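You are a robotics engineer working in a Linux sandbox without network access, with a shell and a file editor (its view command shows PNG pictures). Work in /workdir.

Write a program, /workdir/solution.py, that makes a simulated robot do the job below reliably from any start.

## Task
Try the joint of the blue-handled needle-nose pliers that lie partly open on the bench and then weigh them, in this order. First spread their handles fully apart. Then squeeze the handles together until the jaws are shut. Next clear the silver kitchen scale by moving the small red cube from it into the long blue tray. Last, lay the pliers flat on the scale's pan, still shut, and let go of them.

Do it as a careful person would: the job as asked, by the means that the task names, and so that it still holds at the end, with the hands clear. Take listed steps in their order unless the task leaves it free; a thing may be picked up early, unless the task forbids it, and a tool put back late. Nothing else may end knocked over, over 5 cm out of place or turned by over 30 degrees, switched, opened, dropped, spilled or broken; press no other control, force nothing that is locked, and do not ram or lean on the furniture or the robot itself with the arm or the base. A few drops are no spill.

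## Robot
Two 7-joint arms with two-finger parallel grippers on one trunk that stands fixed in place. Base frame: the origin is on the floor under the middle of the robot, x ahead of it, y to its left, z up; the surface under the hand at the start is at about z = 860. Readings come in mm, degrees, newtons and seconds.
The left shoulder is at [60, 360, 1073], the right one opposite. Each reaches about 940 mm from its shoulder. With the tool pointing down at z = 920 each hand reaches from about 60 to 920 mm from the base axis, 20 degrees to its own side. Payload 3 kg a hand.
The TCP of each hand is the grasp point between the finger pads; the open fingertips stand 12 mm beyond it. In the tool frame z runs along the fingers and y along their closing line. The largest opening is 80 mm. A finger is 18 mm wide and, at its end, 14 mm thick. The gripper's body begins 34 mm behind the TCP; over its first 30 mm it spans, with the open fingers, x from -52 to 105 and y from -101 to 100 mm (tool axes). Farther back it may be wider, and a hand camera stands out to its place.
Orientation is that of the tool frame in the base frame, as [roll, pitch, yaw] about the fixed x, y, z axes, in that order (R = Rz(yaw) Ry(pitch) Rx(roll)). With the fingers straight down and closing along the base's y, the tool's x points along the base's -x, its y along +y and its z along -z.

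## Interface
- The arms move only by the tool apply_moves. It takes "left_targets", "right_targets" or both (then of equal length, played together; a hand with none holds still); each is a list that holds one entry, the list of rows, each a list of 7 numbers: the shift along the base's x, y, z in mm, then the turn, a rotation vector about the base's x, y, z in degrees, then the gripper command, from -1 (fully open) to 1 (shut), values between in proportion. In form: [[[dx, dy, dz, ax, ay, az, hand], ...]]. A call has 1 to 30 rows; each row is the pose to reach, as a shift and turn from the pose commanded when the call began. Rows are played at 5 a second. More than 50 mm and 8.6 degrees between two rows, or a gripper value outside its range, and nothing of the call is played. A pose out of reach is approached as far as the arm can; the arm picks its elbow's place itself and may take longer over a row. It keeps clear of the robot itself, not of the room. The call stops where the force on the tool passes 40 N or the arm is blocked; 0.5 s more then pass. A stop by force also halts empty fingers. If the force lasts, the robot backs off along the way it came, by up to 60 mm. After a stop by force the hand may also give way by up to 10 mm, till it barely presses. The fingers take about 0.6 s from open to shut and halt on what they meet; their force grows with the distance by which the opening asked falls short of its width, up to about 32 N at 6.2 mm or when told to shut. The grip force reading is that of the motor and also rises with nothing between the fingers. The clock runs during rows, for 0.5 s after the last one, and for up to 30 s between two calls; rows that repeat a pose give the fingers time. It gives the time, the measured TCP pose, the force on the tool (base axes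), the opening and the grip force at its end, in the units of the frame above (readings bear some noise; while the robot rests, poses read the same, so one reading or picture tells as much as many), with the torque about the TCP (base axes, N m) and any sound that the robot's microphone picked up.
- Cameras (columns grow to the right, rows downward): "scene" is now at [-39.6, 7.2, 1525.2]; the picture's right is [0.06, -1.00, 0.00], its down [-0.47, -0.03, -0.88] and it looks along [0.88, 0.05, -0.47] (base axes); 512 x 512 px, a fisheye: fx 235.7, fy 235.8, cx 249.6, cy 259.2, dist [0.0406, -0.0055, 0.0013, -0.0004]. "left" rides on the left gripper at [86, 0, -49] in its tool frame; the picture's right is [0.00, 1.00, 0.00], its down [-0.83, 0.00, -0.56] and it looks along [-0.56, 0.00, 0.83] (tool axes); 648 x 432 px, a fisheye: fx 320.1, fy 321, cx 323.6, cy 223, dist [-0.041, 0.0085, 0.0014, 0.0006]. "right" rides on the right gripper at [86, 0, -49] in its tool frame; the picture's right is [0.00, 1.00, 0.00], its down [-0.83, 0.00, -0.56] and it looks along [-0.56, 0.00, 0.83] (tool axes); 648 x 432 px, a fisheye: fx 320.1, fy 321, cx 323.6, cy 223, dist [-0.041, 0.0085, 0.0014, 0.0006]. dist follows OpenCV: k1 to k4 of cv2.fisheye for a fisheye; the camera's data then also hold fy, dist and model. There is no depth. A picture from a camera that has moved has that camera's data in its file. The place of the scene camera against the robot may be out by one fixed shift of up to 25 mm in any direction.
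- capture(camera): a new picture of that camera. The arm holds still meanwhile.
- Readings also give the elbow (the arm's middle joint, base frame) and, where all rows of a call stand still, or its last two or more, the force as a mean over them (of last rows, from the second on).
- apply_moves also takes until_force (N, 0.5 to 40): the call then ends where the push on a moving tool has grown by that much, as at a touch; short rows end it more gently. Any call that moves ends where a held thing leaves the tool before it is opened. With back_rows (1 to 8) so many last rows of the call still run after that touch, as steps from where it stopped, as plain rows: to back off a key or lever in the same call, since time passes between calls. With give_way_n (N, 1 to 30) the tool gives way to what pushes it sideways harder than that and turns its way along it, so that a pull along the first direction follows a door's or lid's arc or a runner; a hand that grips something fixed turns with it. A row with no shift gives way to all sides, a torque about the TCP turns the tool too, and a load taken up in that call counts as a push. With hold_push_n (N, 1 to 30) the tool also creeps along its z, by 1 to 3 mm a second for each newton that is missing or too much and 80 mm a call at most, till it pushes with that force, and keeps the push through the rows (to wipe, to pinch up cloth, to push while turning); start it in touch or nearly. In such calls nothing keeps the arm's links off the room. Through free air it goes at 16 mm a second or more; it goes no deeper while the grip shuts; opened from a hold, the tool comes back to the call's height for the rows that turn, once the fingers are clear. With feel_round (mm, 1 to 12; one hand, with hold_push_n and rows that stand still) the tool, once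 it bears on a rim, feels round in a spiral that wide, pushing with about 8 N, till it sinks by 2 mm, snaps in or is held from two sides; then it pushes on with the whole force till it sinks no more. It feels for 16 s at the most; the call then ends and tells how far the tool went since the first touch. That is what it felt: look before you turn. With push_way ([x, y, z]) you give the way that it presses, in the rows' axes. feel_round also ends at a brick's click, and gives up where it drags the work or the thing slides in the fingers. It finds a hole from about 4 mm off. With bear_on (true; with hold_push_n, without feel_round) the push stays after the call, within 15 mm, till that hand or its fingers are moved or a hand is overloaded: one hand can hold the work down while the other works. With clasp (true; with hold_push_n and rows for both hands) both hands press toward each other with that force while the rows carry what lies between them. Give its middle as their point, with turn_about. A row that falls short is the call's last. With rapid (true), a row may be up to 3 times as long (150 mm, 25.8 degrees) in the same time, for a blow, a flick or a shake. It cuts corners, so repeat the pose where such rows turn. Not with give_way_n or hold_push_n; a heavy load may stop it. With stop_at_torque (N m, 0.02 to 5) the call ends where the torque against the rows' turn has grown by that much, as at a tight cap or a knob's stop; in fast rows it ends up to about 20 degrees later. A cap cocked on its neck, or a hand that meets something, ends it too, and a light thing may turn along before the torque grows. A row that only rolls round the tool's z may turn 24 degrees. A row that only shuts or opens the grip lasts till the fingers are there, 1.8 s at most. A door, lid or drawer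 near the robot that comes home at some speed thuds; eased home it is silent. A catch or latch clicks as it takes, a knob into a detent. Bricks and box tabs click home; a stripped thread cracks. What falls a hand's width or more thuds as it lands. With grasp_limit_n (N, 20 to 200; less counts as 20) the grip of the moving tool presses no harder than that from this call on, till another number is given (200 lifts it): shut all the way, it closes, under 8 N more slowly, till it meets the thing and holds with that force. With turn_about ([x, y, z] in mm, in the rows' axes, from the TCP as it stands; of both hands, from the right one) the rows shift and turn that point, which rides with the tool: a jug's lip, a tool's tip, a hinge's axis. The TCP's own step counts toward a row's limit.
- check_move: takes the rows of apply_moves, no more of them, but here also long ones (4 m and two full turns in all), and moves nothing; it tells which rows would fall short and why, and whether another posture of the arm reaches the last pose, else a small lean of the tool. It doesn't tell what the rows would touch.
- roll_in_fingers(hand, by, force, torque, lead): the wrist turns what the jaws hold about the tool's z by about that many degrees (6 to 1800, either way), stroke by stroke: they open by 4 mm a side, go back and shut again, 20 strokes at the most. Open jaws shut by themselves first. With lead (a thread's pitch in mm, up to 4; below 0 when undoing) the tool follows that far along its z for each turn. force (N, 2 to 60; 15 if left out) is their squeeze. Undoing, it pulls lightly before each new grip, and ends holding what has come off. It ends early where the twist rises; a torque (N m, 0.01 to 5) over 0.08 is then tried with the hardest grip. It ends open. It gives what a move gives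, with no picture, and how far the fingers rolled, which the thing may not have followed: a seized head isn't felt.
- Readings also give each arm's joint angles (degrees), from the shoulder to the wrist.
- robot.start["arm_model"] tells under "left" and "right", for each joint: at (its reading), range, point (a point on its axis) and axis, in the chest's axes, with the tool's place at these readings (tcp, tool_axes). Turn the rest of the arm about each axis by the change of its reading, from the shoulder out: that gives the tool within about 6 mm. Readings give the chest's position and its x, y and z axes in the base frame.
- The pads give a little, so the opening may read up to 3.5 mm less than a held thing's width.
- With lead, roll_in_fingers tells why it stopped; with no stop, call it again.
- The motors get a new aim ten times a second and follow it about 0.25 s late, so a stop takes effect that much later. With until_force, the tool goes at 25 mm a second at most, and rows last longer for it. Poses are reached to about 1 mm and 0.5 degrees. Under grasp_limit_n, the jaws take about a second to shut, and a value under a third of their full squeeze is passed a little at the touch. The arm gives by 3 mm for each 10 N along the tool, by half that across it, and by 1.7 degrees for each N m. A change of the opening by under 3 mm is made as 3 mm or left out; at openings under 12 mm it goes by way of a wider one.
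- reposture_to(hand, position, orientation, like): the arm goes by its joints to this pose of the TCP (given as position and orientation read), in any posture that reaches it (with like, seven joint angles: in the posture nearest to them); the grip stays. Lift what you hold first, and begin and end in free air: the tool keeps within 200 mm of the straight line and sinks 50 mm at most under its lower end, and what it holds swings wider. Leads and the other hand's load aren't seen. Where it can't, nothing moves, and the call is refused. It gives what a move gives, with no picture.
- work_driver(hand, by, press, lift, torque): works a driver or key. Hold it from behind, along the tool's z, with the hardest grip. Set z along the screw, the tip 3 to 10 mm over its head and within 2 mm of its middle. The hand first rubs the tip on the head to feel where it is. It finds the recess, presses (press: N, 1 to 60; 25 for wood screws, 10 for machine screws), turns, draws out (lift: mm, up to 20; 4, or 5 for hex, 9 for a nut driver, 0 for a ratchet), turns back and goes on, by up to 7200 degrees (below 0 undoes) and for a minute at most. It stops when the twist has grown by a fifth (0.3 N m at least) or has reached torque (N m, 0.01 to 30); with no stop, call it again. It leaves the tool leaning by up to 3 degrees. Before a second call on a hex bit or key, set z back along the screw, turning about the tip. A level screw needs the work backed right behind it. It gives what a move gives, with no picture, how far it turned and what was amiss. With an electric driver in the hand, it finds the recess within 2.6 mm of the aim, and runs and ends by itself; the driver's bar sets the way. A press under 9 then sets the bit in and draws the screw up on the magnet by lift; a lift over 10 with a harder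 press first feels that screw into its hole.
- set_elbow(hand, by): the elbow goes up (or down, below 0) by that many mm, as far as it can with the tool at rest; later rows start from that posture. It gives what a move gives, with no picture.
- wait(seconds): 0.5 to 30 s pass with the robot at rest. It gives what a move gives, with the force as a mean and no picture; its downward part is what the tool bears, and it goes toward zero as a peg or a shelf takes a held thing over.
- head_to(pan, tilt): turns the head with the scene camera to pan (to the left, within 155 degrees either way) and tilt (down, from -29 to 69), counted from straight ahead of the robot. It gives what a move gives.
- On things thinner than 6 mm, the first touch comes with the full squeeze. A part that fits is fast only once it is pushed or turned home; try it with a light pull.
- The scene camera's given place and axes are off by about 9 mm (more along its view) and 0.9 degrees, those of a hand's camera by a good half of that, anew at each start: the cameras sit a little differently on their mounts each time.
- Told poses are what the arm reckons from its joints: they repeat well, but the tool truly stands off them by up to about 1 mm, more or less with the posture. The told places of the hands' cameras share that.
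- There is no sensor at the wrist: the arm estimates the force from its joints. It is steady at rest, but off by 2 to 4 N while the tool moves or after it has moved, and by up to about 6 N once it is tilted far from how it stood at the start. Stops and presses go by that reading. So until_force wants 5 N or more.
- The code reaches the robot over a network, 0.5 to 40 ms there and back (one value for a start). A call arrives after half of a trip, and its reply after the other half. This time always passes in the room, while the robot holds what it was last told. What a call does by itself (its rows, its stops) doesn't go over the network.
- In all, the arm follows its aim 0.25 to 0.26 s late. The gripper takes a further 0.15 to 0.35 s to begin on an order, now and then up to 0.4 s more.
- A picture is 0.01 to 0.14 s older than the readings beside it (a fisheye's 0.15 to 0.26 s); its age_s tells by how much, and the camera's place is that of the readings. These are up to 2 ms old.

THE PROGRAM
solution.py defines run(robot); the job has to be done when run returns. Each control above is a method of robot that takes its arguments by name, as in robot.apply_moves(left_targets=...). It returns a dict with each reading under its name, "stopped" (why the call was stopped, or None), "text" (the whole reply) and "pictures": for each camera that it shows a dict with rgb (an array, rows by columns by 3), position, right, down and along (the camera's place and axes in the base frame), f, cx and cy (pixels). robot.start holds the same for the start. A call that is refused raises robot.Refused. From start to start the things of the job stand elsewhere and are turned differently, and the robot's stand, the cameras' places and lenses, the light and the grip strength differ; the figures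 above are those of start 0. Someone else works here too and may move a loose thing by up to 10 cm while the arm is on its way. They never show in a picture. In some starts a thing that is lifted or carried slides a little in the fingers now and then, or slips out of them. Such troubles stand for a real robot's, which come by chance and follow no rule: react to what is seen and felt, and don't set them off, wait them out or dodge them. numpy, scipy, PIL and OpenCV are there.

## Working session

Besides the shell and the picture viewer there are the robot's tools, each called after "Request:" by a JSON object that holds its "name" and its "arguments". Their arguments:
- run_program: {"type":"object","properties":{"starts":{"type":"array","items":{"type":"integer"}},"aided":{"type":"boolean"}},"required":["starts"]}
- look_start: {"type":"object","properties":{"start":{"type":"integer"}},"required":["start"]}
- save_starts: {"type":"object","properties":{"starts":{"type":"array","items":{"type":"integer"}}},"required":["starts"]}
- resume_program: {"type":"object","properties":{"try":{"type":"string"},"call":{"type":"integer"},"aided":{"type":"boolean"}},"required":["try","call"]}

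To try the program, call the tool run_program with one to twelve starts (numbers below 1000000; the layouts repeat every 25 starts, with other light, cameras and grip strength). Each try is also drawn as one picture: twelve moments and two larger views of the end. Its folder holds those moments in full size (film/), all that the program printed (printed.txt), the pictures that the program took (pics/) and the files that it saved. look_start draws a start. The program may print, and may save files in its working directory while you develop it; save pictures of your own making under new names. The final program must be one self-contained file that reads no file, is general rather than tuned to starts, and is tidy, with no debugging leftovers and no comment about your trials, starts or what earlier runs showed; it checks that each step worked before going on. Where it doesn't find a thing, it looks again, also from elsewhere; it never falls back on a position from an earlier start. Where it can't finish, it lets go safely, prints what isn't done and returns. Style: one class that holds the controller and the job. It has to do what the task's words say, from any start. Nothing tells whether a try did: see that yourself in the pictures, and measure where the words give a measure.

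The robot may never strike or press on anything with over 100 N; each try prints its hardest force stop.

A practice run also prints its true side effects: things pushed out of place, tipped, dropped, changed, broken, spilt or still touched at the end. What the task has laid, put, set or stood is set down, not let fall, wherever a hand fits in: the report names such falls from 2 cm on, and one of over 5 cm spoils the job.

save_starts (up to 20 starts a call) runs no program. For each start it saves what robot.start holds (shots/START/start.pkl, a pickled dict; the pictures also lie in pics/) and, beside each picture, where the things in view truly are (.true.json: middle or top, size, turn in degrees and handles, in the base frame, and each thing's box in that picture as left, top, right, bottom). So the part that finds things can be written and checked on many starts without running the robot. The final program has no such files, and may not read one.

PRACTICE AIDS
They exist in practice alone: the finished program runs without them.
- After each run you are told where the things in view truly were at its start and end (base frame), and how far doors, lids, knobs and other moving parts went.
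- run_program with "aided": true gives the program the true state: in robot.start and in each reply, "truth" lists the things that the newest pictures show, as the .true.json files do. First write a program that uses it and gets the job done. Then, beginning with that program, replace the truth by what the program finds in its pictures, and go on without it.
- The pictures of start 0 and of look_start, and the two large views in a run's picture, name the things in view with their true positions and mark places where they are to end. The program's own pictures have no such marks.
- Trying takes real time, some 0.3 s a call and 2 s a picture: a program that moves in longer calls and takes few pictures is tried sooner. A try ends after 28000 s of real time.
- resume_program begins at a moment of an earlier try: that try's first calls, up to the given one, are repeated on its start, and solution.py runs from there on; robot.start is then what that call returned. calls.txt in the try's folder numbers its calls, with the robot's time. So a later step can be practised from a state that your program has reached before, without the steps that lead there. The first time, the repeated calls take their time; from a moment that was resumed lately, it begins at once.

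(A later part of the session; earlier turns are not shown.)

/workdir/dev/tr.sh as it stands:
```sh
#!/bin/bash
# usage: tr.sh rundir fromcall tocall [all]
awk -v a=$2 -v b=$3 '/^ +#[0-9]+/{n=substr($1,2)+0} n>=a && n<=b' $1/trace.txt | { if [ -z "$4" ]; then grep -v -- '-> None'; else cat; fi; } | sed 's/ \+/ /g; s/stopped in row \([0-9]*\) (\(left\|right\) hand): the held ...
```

```bash
cd /workdir && sed -i 's/cut -c1-210/cut -c1-250/' dev/tr.sh && dev/tr.sh runs/021_start23 8 52; echo ....; grep -o "#[0-9]* .*Y\[.*" runs/021_start23/trace.txt | sed 's/ t.*Y/ Y/' | awk '{k=$0; sub(/^#[0-9]+ /,"",k); if(k!=p) print; p=k}'
```

```text
 #9 t21.5 17r [748.8 -54.4 959.7] [179.9 7.8 94.3] F[-0.4 -1.0 0.6] op79.9 gf0.1 P[762 -51 860 -72.8 11.6 0 0 ] C[ 775 92 878 -164] Y[ 647 -260 860 -87]
 pliers 1 True [762.9 -49.7 860 287.1 12.3 0 0 ] err [ 0.9 1.3 -0 -0.1 0.7 0 0 ] 1.00/0.96
 gone tray False 0.48/0.99
 plan relocation_plans 4.1s cost 75.7 grasp [ 752.9 -115.2 878 -85.3 20 6 ] op 27 w 10.4 goal [744.8 6.3 860 242.1 12.3 0 0 ] rel [ 691.4 -32.9 878.4 -130.3 20 6 ]
> transfer ['pliers']
> take ['pliers']
 #12 t25.7 3r [752.6 -115.3 938.8] [174.4 20.1 94.8] F[-1.2 -1.3 0.7] op27.0 gf0.0 P[762 -51 860 -72.8 11.6 0 0 ] C[ 775 92 878 -164] Y[ 647 -260 860 -87]
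 #13 t28.7 12r [753.3 -115.4 907.7] [173.9 20.0 94.6] F[-0.6 -0.2 0.6] op27.0 gf0.1 P[762 -51 860 -72.8 11.6 0 0 ] C[ 775 92 878 -164] Y[ 647 -260 860 -87]
 gone pliers False 0.99/0.90
 #15 t31.5 11r [752.9 -115.5 877.6] [173.9 20.0 95.1] F[-0.5 -1.8 0.6] op27.0 gf0.0 P[762 -51 860 -72.8 11.6 0 0 ] C[ 775 92 878 -164] Y[ 647 -260 860 -87]
 #16 t33.6 7r [752.9 -115.6 877.7] [173.9 20.0 95.1] F[-0.1 -1.9 0.6] op10.8 gf3.3 P[762 -51 860 -72.3 10.7 0 0 ] C[ 775 92 878 -164] Y[ 647 -260 860 -87]
 #17 t35.2 3r [752.9 -115.6 877.7] [173.9 20.0 95.0] F[-0.2 -1.9 0.6] op10.0 gf35.6 P[762 -51 860 -72.3 10.7 0 0 ] C[ 775 92 878 -164] Y[ 647 -260 860 -87]
 #18 t36.7 5r [752.6 -114.4 918.0] [173.9 20.1 94.6] F[1.1 -0.6 -0.7] op10.0 gf34.1 P[761 -50 900 -72.3 10.7 0 0 ] C[ 775 92 878 -164] Y[ 647 -260 860 -87]
 held [761.5 -51.3 899 289.1 12.6 0.8 -0.8] exp [762.7 -48.9 900 287 12.3 0 0 ] true [762 -50 900 -72.3 10.7 0 0 ] sag 1.7 0.57/0.79
 #20 t38.4 5r [737.8 -95.4 918.1] [174.3 19.8 83.7] F[-0.4 -1.3 -1.0] op10.0 gf34.7 P[759 -34 900 -83.3 10.7 0 0 ] C[ 775 92 878 -164] Y[ 647 -260 860 -87]
 held [760.1 -34.8 895.1 274.6 13.1 12.6 0.4] exp [760.1 -33 900.1 276.1 12.3 0 0 ] true [759 -34 900 -83.3 10.7 0 0 ] sag 15.3 0.59/0.63
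 #22 t39.8 3r [737.8 -94.2 933.7] [173.6 20.2 83.0] F[-0.8 -1.2 -0.5] op10.0 gf34.5 P[759 -33 916 -83.3 10.7 0 0 ] C[ 775 92 878 -164] Y[ 647 -260 860 -87]
 #23 t41.3 5r [721.2 -74.2 933.1] [174.1 19.7 72.5] F[0.2 -1.3 -1.2] op10.0 gf34.8 P[754 -18 915 -94.3 10.7 0 0 ] C[ 775 92 878 -164] Y[ 647 -260 860 -87]
 held [752.1 -19.7 912 268 14.3 7 -4.9] exp [755.2 -17.3 915.1 264.9 12.3 0 0 ] true [754 -18 915 -94.3 10.7 0 0 ] sag 9.4 0.58/0.70
 #25 t43.1 5r [707.1 -53.9 933.5] [174.2 20.3 61.3] F[-0.1 -0.9 -0.4] op10.0 gf34.7 P[ 750 -5 915 -105.3 10.7 1 0 ] C[ 775 92 878 -164] Y[ 647 -260 860 -87]
 held [754.7 -7.8 911.1 247.7 14.2 15.5 17.7] exp [751.5 -4.7 915.5 253.7 12.3 0 0 ] true [ 750 -5 915 -105.3 10.7 1 0 ] sag 19.1 0.38/0.61
 #27 t44.8 5r [691.5 -32.2 933.2] [173.7 20.0 49.6] F[0.0 -1.7 -0.4] op10.0 gf34.7 P[ 743 8 915 -117.3 10.7 0 0 ] C[ 775 92 878 -164] Y[ 647 -260 860 -87]
 held [743.8 4.2 910.8 240.4 13.4 10.1 2 ] exp [744.9 7 915.2 242 12.3 0 0 ] true [ 743 7 915 -117.3 10.7 0 0 ] sag 12.9 0.58/0.62
 #29 t49.8 21r [691.6 -33.0 877.7] [173.6 19.9 49.6] F[0.1 -0.6 1.1] op10.0 gf35.3 TOUCH@21 P[ 743 7 860 -116.3 10.7 0 0 ] C[ 775 92 878 -164] Y[ 647 -260 860 -87]
> release []
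 #30 t51.8 6r [691.6 -33.0 877.6] [173.7 19.9 49.6] F[0.0 -0.9 0.7] op24.0 gf0.0 P[ 743 7 860 -116.3 10.7 0 0 ] C[ 775 92 878 -164] Y[ 647 -260 860 -87]
 #31 t53.9 8r [691.4 -32.6 947.3] [173.7 19.9 49.6] F[-0.2 -0.4 -0.3] op24.0 gf0.1 P[ 743 7 860 -116.3 10.7 0 0 ] C[ 775 92 878 -164] Y[ 647 -260 860 -87]
> survey []
 #32 t58.6 21r [640.2 0.3 1200.6] [179.9 0.1 -180.0] F[-1.3 -0.7 -0.9] op79.9 gf0.1 P[ 743 7 860 -116.3 10.7 0 0 ] C[ 775 92 878 -164] Y[ 647 -260 860 -87]
 scale 1 True [748.7 182.3 860 90.1] err [-1.3 2.3 -0 0.1] 0.91/1.00
 tray 1 True [ 645.8 -256.5 860 92.8] err [-1.2 3.5 -0 -0.2] 1.00/1.00
 pliers 1 True [744 8.7 860 243.3 11.1 -0 -0 ] err [ 1 1.7 -0 -0.3 0.4 -0 -0 ] 1.00/1.00
 cube 1 True [774.9 93.3 878 15.7] err [-0.1 1.3 -0 -0.3] 1.00/1.00
> look_at ['pliers']
 #34 t61.2 9r [704.6 -40.7 960.0] [179.9 0.1 179.9] F[-0.8 -0.1 -0.5] op79.9 gf0.0 P[ 743 7 860 -116.3 10.7 0 0 ] C[ 775 92 878 -164] Y[ 647 -260 860 -87]
 tray 1 True [ 646.6 -263.3 860 92.7] err [-0.4 -3.3 -0 -0.3] 0.47/1.00
 pliers 1 True [744.5 8.2 860 243.3 11.6 -0 -0 ] err [ 1.5 1.2 0 -0.3 0.9 -0 -0 ] 1.00/1.00
 gone scale False 0.68/0.99
 gone cube False 0.64/1.00
< move_pliers_aside None
 plan spread_plans 0.3s cost 7.0 grasp [705.4 -69.6 873.5 243.3 0 0 ] op 0 w None goal None rel None
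> look_at ['pliers']
 #37 t65.5 18r [725.9 -28.4 959.8] [-180.0 -0.2 63.5] F[-0.7 -0.1 -0.8] op79.9 gf0.1 P[ 743 7 860 -116.3 10.7 0 0 ] C[ 775 92 878 -164] Y[ 647 -260 860 -87]
 pliers 1 True [743.6 7.7 860 243.7 11.4 0 -0 ] err [ 0.6 0.7 0 0 0.7 0 -0 ] 1.00/0.98
 gone tray False 0.52/1.00
 plan spread_plans 0.2s cost 0.0 grasp [705 -70.3 873.5 243.7 0 0 ] op 0 w None goal None rel None
 #40 t66.8 3r [705.2 -70.9 933.2] [179.9 0.2 63.6] F[-0.3 -1.0 -0.7] op0.0 gf28.7 P[ 743 7 860 -116.3 10.7 0 0 ] C[ 775 92 878 -164] Y[ 647 -260 860 -87]
 #41 t69.6 11r [704.8 -70.0 903.8] [-179.8 -0.2 63.7] F[-1.9 -1.2 0.7] op0.0 gf29.0 P[ 743 7 860 -116.3 10.7 0 0 ] C[ 775 92 878 -164] Y[ 647 -260 860 -87]
 gone pliers False 0.94/0.97
> land []
 #43 t72.8 14r [705.2 -69.9 872.6] [179.9 0.2 63.7] F[-1.3 -0.5 -0.2] op0.0 gf28.7 TOUCH@13 P[ 743 7 860 -116.3 10.7 0 0 ] C[ 775 92 878 -164] Y[ 647 -260 860 -87]
 #44 t74.0 4r [705.1 -69.8 872.6] [179.9 0.2 63.7] F[-1.0 -0.9 -0.2] op0.0 gf29.0 TOUCH@3 P[ 743 7 860 -116.3 10.7 0 0 ] C[ 775 92 878 -164] Y[ 647 -260 860 -87]
 #45 t74.9 2r [705.3 -70.0 873.7] [-179.8 -0.2 63.7] F[0.1 -0.5 -0.6] op0.0 gf29.3 P[ 743 7 860 -116.3 10.7 0 0 ] C[ 775 92 878 -164] Y[ 647 -260 860 -87]
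 #46 t76.4 3r [705.3 -70.0 873.8] [-179.8 -0.2 63.7] F[0.2 -0.3 -0.8] op47.2 gf0.0 P[ 741 3 860 -116 30 0 0] C[ 775 92 878 -164] Y[ 647 -260 860 -87]
 #47 t77.8 3r [705.3 -69.9 873.8] [-179.8 -0.2 63.7] F[0.1 -0.2 -0.7] op50.5 gf0.1 P[ 741 2 860 -116 30 0 0] C[ 775 92 878 -164] Y[ 647 -260 860 -87]
 #48 t79.7 3r [705.3 -70.1 873.9] [-179.8 -0.2 63.7] F[0.4 -0.3 -0.6] op24.3 gf0.1 P[ 741 3 860 -116 30 0 0] C[ 775 92 878 -164] Y[ 647 -260 860 -87]
 #49 t81.8 8r [705.3 -70.2 943.7] [-179.8 -0.2 63.7] F[-1.0 -0.3 -1.2] op24.3 gf0.1 P[ 741 3 860 -116 30 0 0] C[ 775 92 878 -164] Y[ 647 -260 860 -87]
> look_at ['pliers']
 #50 t83.5 3r [725.7 -28.7 960.8] [-179.9 -0.3 63.7] F[0.0 0.0 -1.7] op79.9 gf0.0 P[ 741 3 860 -116 30 0 0] C[ 775 92 878 -164] Y[ 647 -260 860 -87]
 pliers 1 True [741.5 3.6 860.6 244.1 30.5 0 0 ] err [0.5 0.6 0.6 0.1 0.5 0 0 ] 1.00/0.98
 gone tray False 0.52/1.00
< spread_handles True
> squeeze_handles []
 plan squeeze_plans 0.2s cost 0.0 grasp [729.3 -21.6 874.1 244.1 0 0 ] op 80 w 45.608444017237986 goal None rel None
> look_at ['pliers']
....
#1 Y[ 647. -260.  860.  -87.]
#60 Y[ 647. -261.  860.  -88.]
#119 Y[ 647. -263.  860.  -88.]
```

```bash
cd /workdir && dev/tr.sh runs/021_start22 8 24; echo; dev/tr.sh runs/021_start24 8 24
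```

```text
 #9 t15.2 4r [695.4 8.1 959.7] [-179.9 -0.1 -171.1] F[-0.6 -0.7 -0.6] op80.0 gf0.1 P[ 763 7 860 -183.8 11.6 0 0 ] C[699 130 878 37] Y[ 624 -255 860 98]
 scale 1 True [697.9 180.6 860 90.5] err [-2.1 0.6 -0 0.5] 0.71/1.00
 pliers 1 True [764.8 7.3 860 176.9 12.3 -0 -0 ] err [ 1.8 0.3 0 0.7 0.7 -0 -0 ] 1.00/1.00
 cube 1 True [698.8 130.3 878 36.9] err [-0.2 0.3 -0 -0.1] 1.00/1.00
 gone tray False 0.16/1.00
 plan relocation_plans 0.4s cost 6.4 grasp [701.5 -18 873 9.3 0 0 ] op 27 w 10.4 goal [776.8 -16.7 860 176.9 12.3 0 0 ] rel [713.5 -42 873.5 9.3 0 0 ]
> transfer ['pliers']
> take ['pliers']
 #12 t17.1 3r [701.4 -17.8 933.5] [179.5 0.0 -171.1] F[0.0 -0.2 -0.5] op27.1 gf0.2 P[ 763 7 860 -183.8 11.6 0 0 ] C[699 130 878 37] Y[ 624 -255 860 98]
 #13 t20.0 12r [701.3 -18.1 902.8] [179.9 0.1 -170.7] F[0.4 -0.6 -0.6] op27.1 gf0.1 P[714 -36 860 145.2 11.6 0 0 ] C[699 130 878 37] Y[ 624 -255 860 98]
 gone pliers True 0.72/-0.24
> back_off []
 #15 t22.2 8r [701.0 -18.0 972.9] [179.9 0.1 -170.7] F[-0.4 -0.6 -0.7] op27.1 gf0.1 P[714 -36 860 145.2 11.6 0 0 ] C[699 130 878 37] Y[ 624 -255 860 98]
> survey []
 #16 t24.3 8r [639.6 -0.1 1200.0] [-179.6 0.1 -179.9] F[0.0 -0.9 -1.6] op79.6 gf0.0 P[714 -36 860 145.2 11.6 0 0 ] C[699 130 878 37] Y[ 624 -255 860 98]
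 scale 1 True [698.1 179.9 860 90.4] err [-1.9 -0.1 -0 0.4] 0.94/1.00
 tray 1 True [ 622.8 -254.1 860 98.2] err [-1.2 0.9 -0 0.2] 1.00/1.00
 pliers 1 True [714.6 -37 860 145.5 12.1 -0 0 ] err [ 0.6 -1 -0 0.3 0.5 -0 0 ] 1.00/1.00
 cube 1 True [697.3 129.2 878 36.9] err [-1.7 -0.8 -0 -0.1] 1.00/1.00
< back_off False
> look_at ['pliers']
 #18 t26.6 8r [654.8 -6.2 959.8] [179.8 0.0 -179.8] F[-0.1 -1.1 -1.5] op79.6 gf0.1 P[714 -36 860 145.2 11.6 0 0 ] C[699 130 878 37] Y[ 624 -255 860 98]
 scale 1 True [701 181.4 860 87.3] err [ 1 1.4 -0 -2.7] 0.57/0.99
 tray 1 True [ 622.9 -258.7 860 97.8] err [-1.1 -3.7 -0 -0.2] 0.43/1.00
 pliers 1 True [715.3 -36.4 860 145.5 12.3 -0 0 ] err [ 1.3 -0.4 0 0.3 0.7 -0 0 ] 1.00/1.00
 gone cube False 1.00/1.00
< move_pliers_aside None
 plan spread_plans 0.2s cost 17.8 grasp [643.6 12.8 873.5 325.5 0 0 ] op 0 w None goal None rel None
> look_at ['pliers']
 #21 t28.4 6r [658.3 3.3 959.7] [-179.8 -0.1 145.4] F[0.6 -0.9 -1.2] op79.6 gf0.0 P[714 -36 860 145.2 11.6 0 0 ] C[699 130 878 37] Y[ 624 -255 860 98]
 scale 1 True [698.1 181.8 860 90.5] err [-1.9 1.8 0 0.5] 0.47/1.00
 pliers 1 True [715.8 -37 860 145.6 12.2 -0 -0 ] err [ 1.8 -1 0 0.4 0.6 -0 -0 ] 1.00/1.00
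 cube 1 True [698.8 131.1 878 37 ] err [-0.2 1.1 -0 -0 ] 1.00/1.00
 gone tray False 0.85/1.00
 plan spread_plans 0.2s cost 10.5 grasp [644 12.1 873.5 325.6 0 0 ] op 0 w None goal None rel None
 #24 t30.0 2r [644.1 12.1 934.4] [-179.8 0.1 145.5] F[1.0 -1.3 -1.0] op0.0 gf17.2 P[714 -36 860 145.2 11.6 0 0 ] C[699 130 878 37] Y[ 624 -255 860 98]

 #9 t21.3 30r [809.4 -32.4 960.2] [-179.7 -22.6 8.5] F[-0.5 1.6 -0.1] op80.0 gf0.2 P[786 -18 860 -18.8 11.6 0 0 ] C[ 837 219 878 -173] Y[ 820 -165 860 -180]
 #10 t22.4 3r [812.7 -33.4 959.2] [179.6 -24.1 -4.9] F[0.5 0.7 0.9] op80.0 gf0.1 P[786 -18 860 -18.8 11.6 0 0 ] C[ 837 219 878 -173] Y[ 820 -165 860 -180]
 scale 1 True [800.2 184.7 860 90 ] err [ 0.2 4.7 0 -0 ] 0.52/0.99
 tray 1 True [ 822.3 -170.3 860 0.2] err [ 2.3 -5.3 0 0.2] 0.69/1.00
 pliers 1 True [784.1 -18.9 860 341.5 13 0 -0 ] err [-1.9 -0.9 0 0.3 1.4 0 -0 ] 1.00/1.00
 gone cube False 0.84/1.00
 plan relocation_plans 0.9s cost 56.6 grasp [848.7 -10.7 875.9 174.2 -30 0 ] op 27 w 10.4 goal [712.1 5.1 860 341.5 13 0 0 ] rel [776.7 13.3 876.4 174.2 -30 0 ]
> transfer ['pliers']
> take ['pliers']
 #13 t24.6 3r [848.8 -10.6 936.2] [179.9 -29.7 -6.1] F[-0.3 0.4 1.1] op27.6 gf0.0 P[723 -41 860 34.7 12.6 0 0 ] C[ 837 219 878 -173] Y[ 820 -165 860 -180]
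 #14 t27.6 12r [848.9 -10.6 906.2] [-179.6 -30.2 -5.8] F[-0.8 0.0 1.0] op27.6 gf0.0 P[723 -41 860 34.7 12.6 0 0 ] C[ 837 219 878 -173] Y[ 820 -165 860 -180]
 gone pliers True 0.65/0.05
> back_off []
 #16 t29.8 8r [848.6 -10.3 976.3] [-179.6 -30.2 -5.8] F[-3.1 0.8 -0.4] op27.6 gf0.1 P[723 -41 860 34.7 12.6 0 0 ] C[ 837 219 878 -173] Y[ 820 -165 860 -180]
> survey []
 #17 t35.9 28r [639.8 -0.0 1199.9] [-179.9 -0.2 180.0] F[-1.0 -1.6 -1.2] op79.8 gf0.1 P[723 -41 860 34.7 12.6 0 0 ] C[ 837 219 878 -173] Y[ 820 -165 860 -180]
 scale 1 True [802.5 182.1 860 89.8] err [ 2.5 2.1 -0 -0.2] 0.89/1.00
 tray 1 True [ 820.2 -166.2 860 -0.5] err [ 0.2 -1.2 -0 -0.5] 0.95/1.00
 pliers 1 False [784.1 -18.9 860 341.5 13 0 -0 ] err [ 61.1 22.1 0 -53.2 0.4 0 -0 ] 1.00/0.11
 pliers 1 True [724.4 -41.3 860 33.5 13.7 -0 0 ] err [ 1.4 -0.3 -0 -1.2 1.1 -0 0 ] 1.00/1.00
 cube 1 True [840.5 221 878 6.7] err [ 3.5 2 -0 -0.3] 1.00/1.00
< back_off False
> look_at ['pliers']
 #19 t39.4 9r [754.0 -10.6 959.5] [179.6 0.1 180.0] F[0.4 0.8 -1.2] op79.8 gf0.1 P[723 -41 860 34.7 12.6 0 0 ] C[ 837 219 878 -173] Y[ 820 -165 860 -180]
 scale 1 True [802.5 183.4 860 90.7] err [2.5 3.4 0 0.7] 0.68/1.00
 tray 1 True [ 816.4 -166.5 860 -0.5] err [-3.6 -1.5 -0 -0.5] 0.60/1.00
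 pliers 1 True [722.3 -41.3 860 34 14.1 0 -0 ] err [-0.7 -0.3 0 -0.7 1.5 0 -0 ] 1.00/0.98
 gone cube False 1.00/0.91
< move_pliers_aside None
 plan spread_plans 0.1s cost 38.9 grasp [793.1 6.4 875.5 34 16 0 ] op 0 w None goal None rel None
> look_at ['pliers']
 #22 t41.2 6r [742.5 -27.2 960.7] [-179.6 7.8 -145.9] F[0.6 1.4 -1.5] op79.8 gf0.1 P[723 -41 860 34.7 12.6 0 0 ] C[ 837 219 878 -173] Y[ 820 -165 860 -180]
 tray 1 True [ 816.4 -168 860 -0.5] err [-3.6 -3 -0 -0.5] 0.83/0.99
 pliers 1 True [721.9 -41.8 860 34 13.9 0 0 ] err [-1.1 -0.8 0 -0.7 1.3 0 0 ] 1.00/0.95
 gone scale False 0.37/1.00
 plan spread_plans 0.2s cost 36.5 grasp [792.6 6 875.5 34 16 0 ] op 0 w None goal None rel None
```

```bash
cd /workdir && dev/tr.sh runs/021_start23 51 64; echo ...; dev/tr.sh runs/021_start23 106 124
```

```text
 #53 t84.6 2r [724.1 -32.4 960.8] [179.8 0.1 64.2] F[-0.8 -0.8 -0.8] op79.9 gf0.1 P[ 741 3 860 -116 30 0 0] C[ 775 92 878 -164] Y[ 647 -260 860 -87]
 pliers 1 True [741.5 3.4 860.6 244.1 30.6 0 0 ] err [0.5 0.4 0.6 0.1 0.6 0 0 ] 1.00/0.97
 gone tray False 0.55/1.00
 plan squeeze_plans 0.2s cost 0.0 grasp [729.3 -21.8 874.1 244.1 0 0 ] op 80 w 45.608444017237986 goal None rel None
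> take ['pliers']
 #56 t85.7 2r [728.8 -21.9 933.7] [-179.9 0.1 64.2] F[-1.2 -0.8 -0.2] op79.9 gf0.1 P[ 741 3 860 -116 30 0 0] C[ 775 92 878 -164] Y[ 647 -260 860 -87]
 #57 t88.5 11r [729.2 -22.0 904.8] [-179.9 0.1 64.2] F[-1.2 -1.1 -0.1] op79.9 gf0.0 P[ 741 3 860 -116 30 0 0] C[ 775 92 878 -164] Y[ 647 -260 860 -87]
 gone pliers False 1.00/0.92
 #59 t91.5 12r [729.2 -22.6 873.6] [179.9 -0.2 63.8] F[-0.2 -0.6 0.0] op79.9 gf0.0 P[ 741 3 860 -116 30 0 0] C[ 775 92 878 -164] Y[ 647 -260 860 -87]
 #60 t95.9 11r [729.8 -22.0 873.7] [179.9 -0.2 63.7] F[0.6 0.2 -0.8] op46.7 gf0.1 P[ 743 4 860 -116 -0 0 0] C[ 775 92 878 -164] Y[ 647 -261 860 -88]
> release []
 #61 t97.8 6r [729.8 -22.0 873.7] [179.9 -0.2 63.7] F[0.6 0.2 -0.8] op61.6 gf0.0 P[ 743 4 860 -116 -0 0 0] C[ 775 92 878 -164] Y[ 647 -261 860 -88]
 #62 t100.0 8r [729.6 -21.6 943.6] [179.9 -0.2 63.7] F[-1.0 -0.7 -0.6] op61.6 gf0.1 P[ 743 4 860 -116 -0 0 0] C[ 775 92 878 -164] Y[ 647 -261 860 -88]
> look_at ['pliers']
 #63 t101.4 2r [723.6 -33.7 960.6] [179.9 -0.2 63.7] F[0.5 -1.6 -1.9] op79.7 gf0.1 P[ 743 4 860 -116 -0 0 0] C[ 775 92 878 -164] Y[ 647 -261 860 -88]
 pliers 1 True [743 4.5 860.6 244.2 0.7 0 -0 ] err [-0 0.5 0.6 0.2 0.7 0 -0 ] 1.00/0.98
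 gone tray False 0.54/1.00
 plan squeeze_plans 0.2s cost 0.0 grasp [707.2 -69.3 874.1 244.2 0 0 ] op 80 w 55.37553568100194 goal None rel None
> look_at ['pliers']
...
 #106 t163.6 8r [641.5 -173.4 954.0] [179.9 10.4 -163.6] F[0.3 -1.1 -2.1] op44.0 gf0.1 P[ 743 4 860 -116 -0 0 0] C[ 643 -173 864 -164] Y[ 647 -261 860 -88]
> survey []
 #107 t166.4 11r [639.8 -0.1 1200.5] [-179.9 -0.2 179.8] F[-0.8 -0.4 -0.7] op79.9 gf0.1 P[ 743 4 860 -116 -0 0 0] C[ 643 -173 864 -164] Y[ 647 -261 860 -88]
 scale 1 True [748 183.2 860.6 90.2] err [-2 3.2 0.6 0.2] 0.98/1.00
 tray 1 True [ 646.7 -257.5 860.6 92.7] err [-0.3 3.5 0.6 0.7] 0.96/1.00
 pliers 1 True [743.3 5.8 860.6 244.3 0.6 -0 -0 ] err [ 0.3 1.8 0.6 0.3 0.6 -0 -0 ] 1.00/1.00
 cube 1 True [ 643.3 -171.5 863.6 16.6] err [ 0.3 1.5 -0.4 0.6] 1.00/1.00
< clear_scale False
> clear_scale []
> look_at ['cube']
 #109 t169.1 10r [620.3 -150.3 963.0] [-179.8 7.9 138.1] F[-0.4 -2.4 -0.2] op79.9 gf0.0 P[ 743 4 860 -116 -0 0 0] C[ 643 -173 864 -164] Y[ 647 -261 860 -88]
 tray 1 True [ 645.3 -261.5 860.6 92.6] err [-1.7 -0.5 0.6 0.6] 0.54/0.99
 pliers 1 True [744.1 7.4 860.6 244.3 0.7 -0 0 ] err [ 1.1 3.4 0.6 0.3 0.7 -0 0 ] 1.00/0.98
 cube 1 True [ 643.2 -172.8 863.6 17 ] err [ 0.2 0.2 -0.4 1 ] 1.00/1.00
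 letter yaw 17 lean 0.0 0.90 tilt 0
< clear_scale True
> weigh_pliers []
 plan weighing_plans 0.3s cost 8.3 grasp [742.4 3.8 874.1 424.3 0 0 ] op 36 w 14.5 goal [774.9 192.1 878.6 225.2 0 0 0 ] rel [772 189.3 892.1 405.2 0 0 ]
> look_at ['pliers']
 #112 t171.1 6r [707.8 -34.3 961.0] [179.7 0.1 147.2] F[-0.3 -0.5 -0.3] op79.9 gf0.1 P[ 743 4 860 -116 -0 0 0] C[ 643 -173 864 -164] Y[ 647 -261 860 -88]
 scale 1 True [750.4 183.2 860.6 90.4] err [0.4 3.2 0.6 0.4] 0.48/1.00
 pliers 1 True [743.5 4.2 860.6 244.3 1 0 0 ] err [0.5 0.2 0.6 0.3 1 0 0 ] 1.00/1.00
 cube 1 True [ 643.9 -173.1 863.6 16.5] err [ 0.9 -0.1 -0.4 0.5] 1.00/1.00
 gone tray False 0.93/0.98
 plan weighing_plans 0.2s cost 7.7 grasp [741.8 0.6 874.1 424.3 0 0 ] op 36 w 14.5 goal [777.2 192.2 878.6 225.4 0 0 0 ] rel [774.4 189.4 892.1 405.4 0 0 ]
> transfer ['pliers']
> take ['pliers']
 #115 t175.1 16r [742.0 -0.1 933.6] [179.8 0.0 -115.6] F[-0.7 -0.9 -0.8] op37.0 gf0.0 P[ 743 4 860 -116 -0 0 0] C[ 643 -173 864 -164] Y[ 647 -261 860 -88]
 #116 t177.8 11r [741.9 1.0 904.4] [179.9 0.1 -115.6] F[-0.8 -1.5 -1.1] op37.0 gf0.1 P[ 743 4 860 -116 -0 0 0] C[ 643 -173 864 -164] Y[ 647 -261 860 -88]
 gone pliers False 1.00/1.00
 #118 t180.8 12r [741.9 1.0 874.5] [-179.8 -0.3 -115.6] F[-1.2 -1.0 -0.5] op37.0 gf0.1 P[ 743 4 860 -116 -0 0 0] C[ 643 -173 864 -164] Y[ 647 -261 860 -88]
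 #119 t183.1 8r [742.0 1.2 874.6] [-179.8 -0.3 -115.6] F[-0.9 -0.9 -0.3] op14.6 gf41.8 LEFT@8 P[ 742 2 860 -116 -0 0 0] C[ 643 -175 864 -164] Y[ 647 -263 860 -88]
 #120 t184.2 3r [742.0 1.2 874.6] [-179.8 -0.3 -115.6] F[-1.1 -1.0 -0.4] op14.6 gf42.6 P[ 742 2 860 -116 -0 0 0] C[ 643 -175 864 -164] Y[ 647 -263 860 -88]
 #121 t185.6 4r [741.8 0.3 906.7] [180.0 0.2 -115.6] F[0.4 -1.0 -1.2] op14.6 gf41.7 P[ 742 1 892 -116 -0 1 0] C[ 643 -175 864 -164] Y[ 647 -263 860 -88]
 held [ 742.9 2.1 893.2 -115.5 1.5 -1.1 -0.5] exp [ 743.5 3.9 893.2 -115.6 1 0 0 ] true [ 742 1 892 -116 -0 1 0] sag 2.3 0.85/1.00
 #123 t187.1 4r [747.7 32.6 907.2] [180.0 -0.2 -118.9] F[-0.5 -1.4 -1.3] op14.6 gf41.7 P[ 748 33 893 -119 -0 0 0] C[ 643 -175 864 -164] Y[ 647 -263 860 -88]
 held [ 748.5 34 893.8 -118.7 1.6 -1.1 -0.6] exp [ 749.6 36.1 893.7 -118.9 1 0 0 ] true [ 748 33 893 -119 -0 0 0] sag 2.3 0.85/1.00
```

```bash
cd /workdir && cp dev/final_v5.py solution.py && md5sum solution.py main.py
```

```text
3fcce7e1355d290aa075b5e403cd2ba2  solution.py
3fcce7e1355d290aa075b5e403cd2ba2  main.py
```

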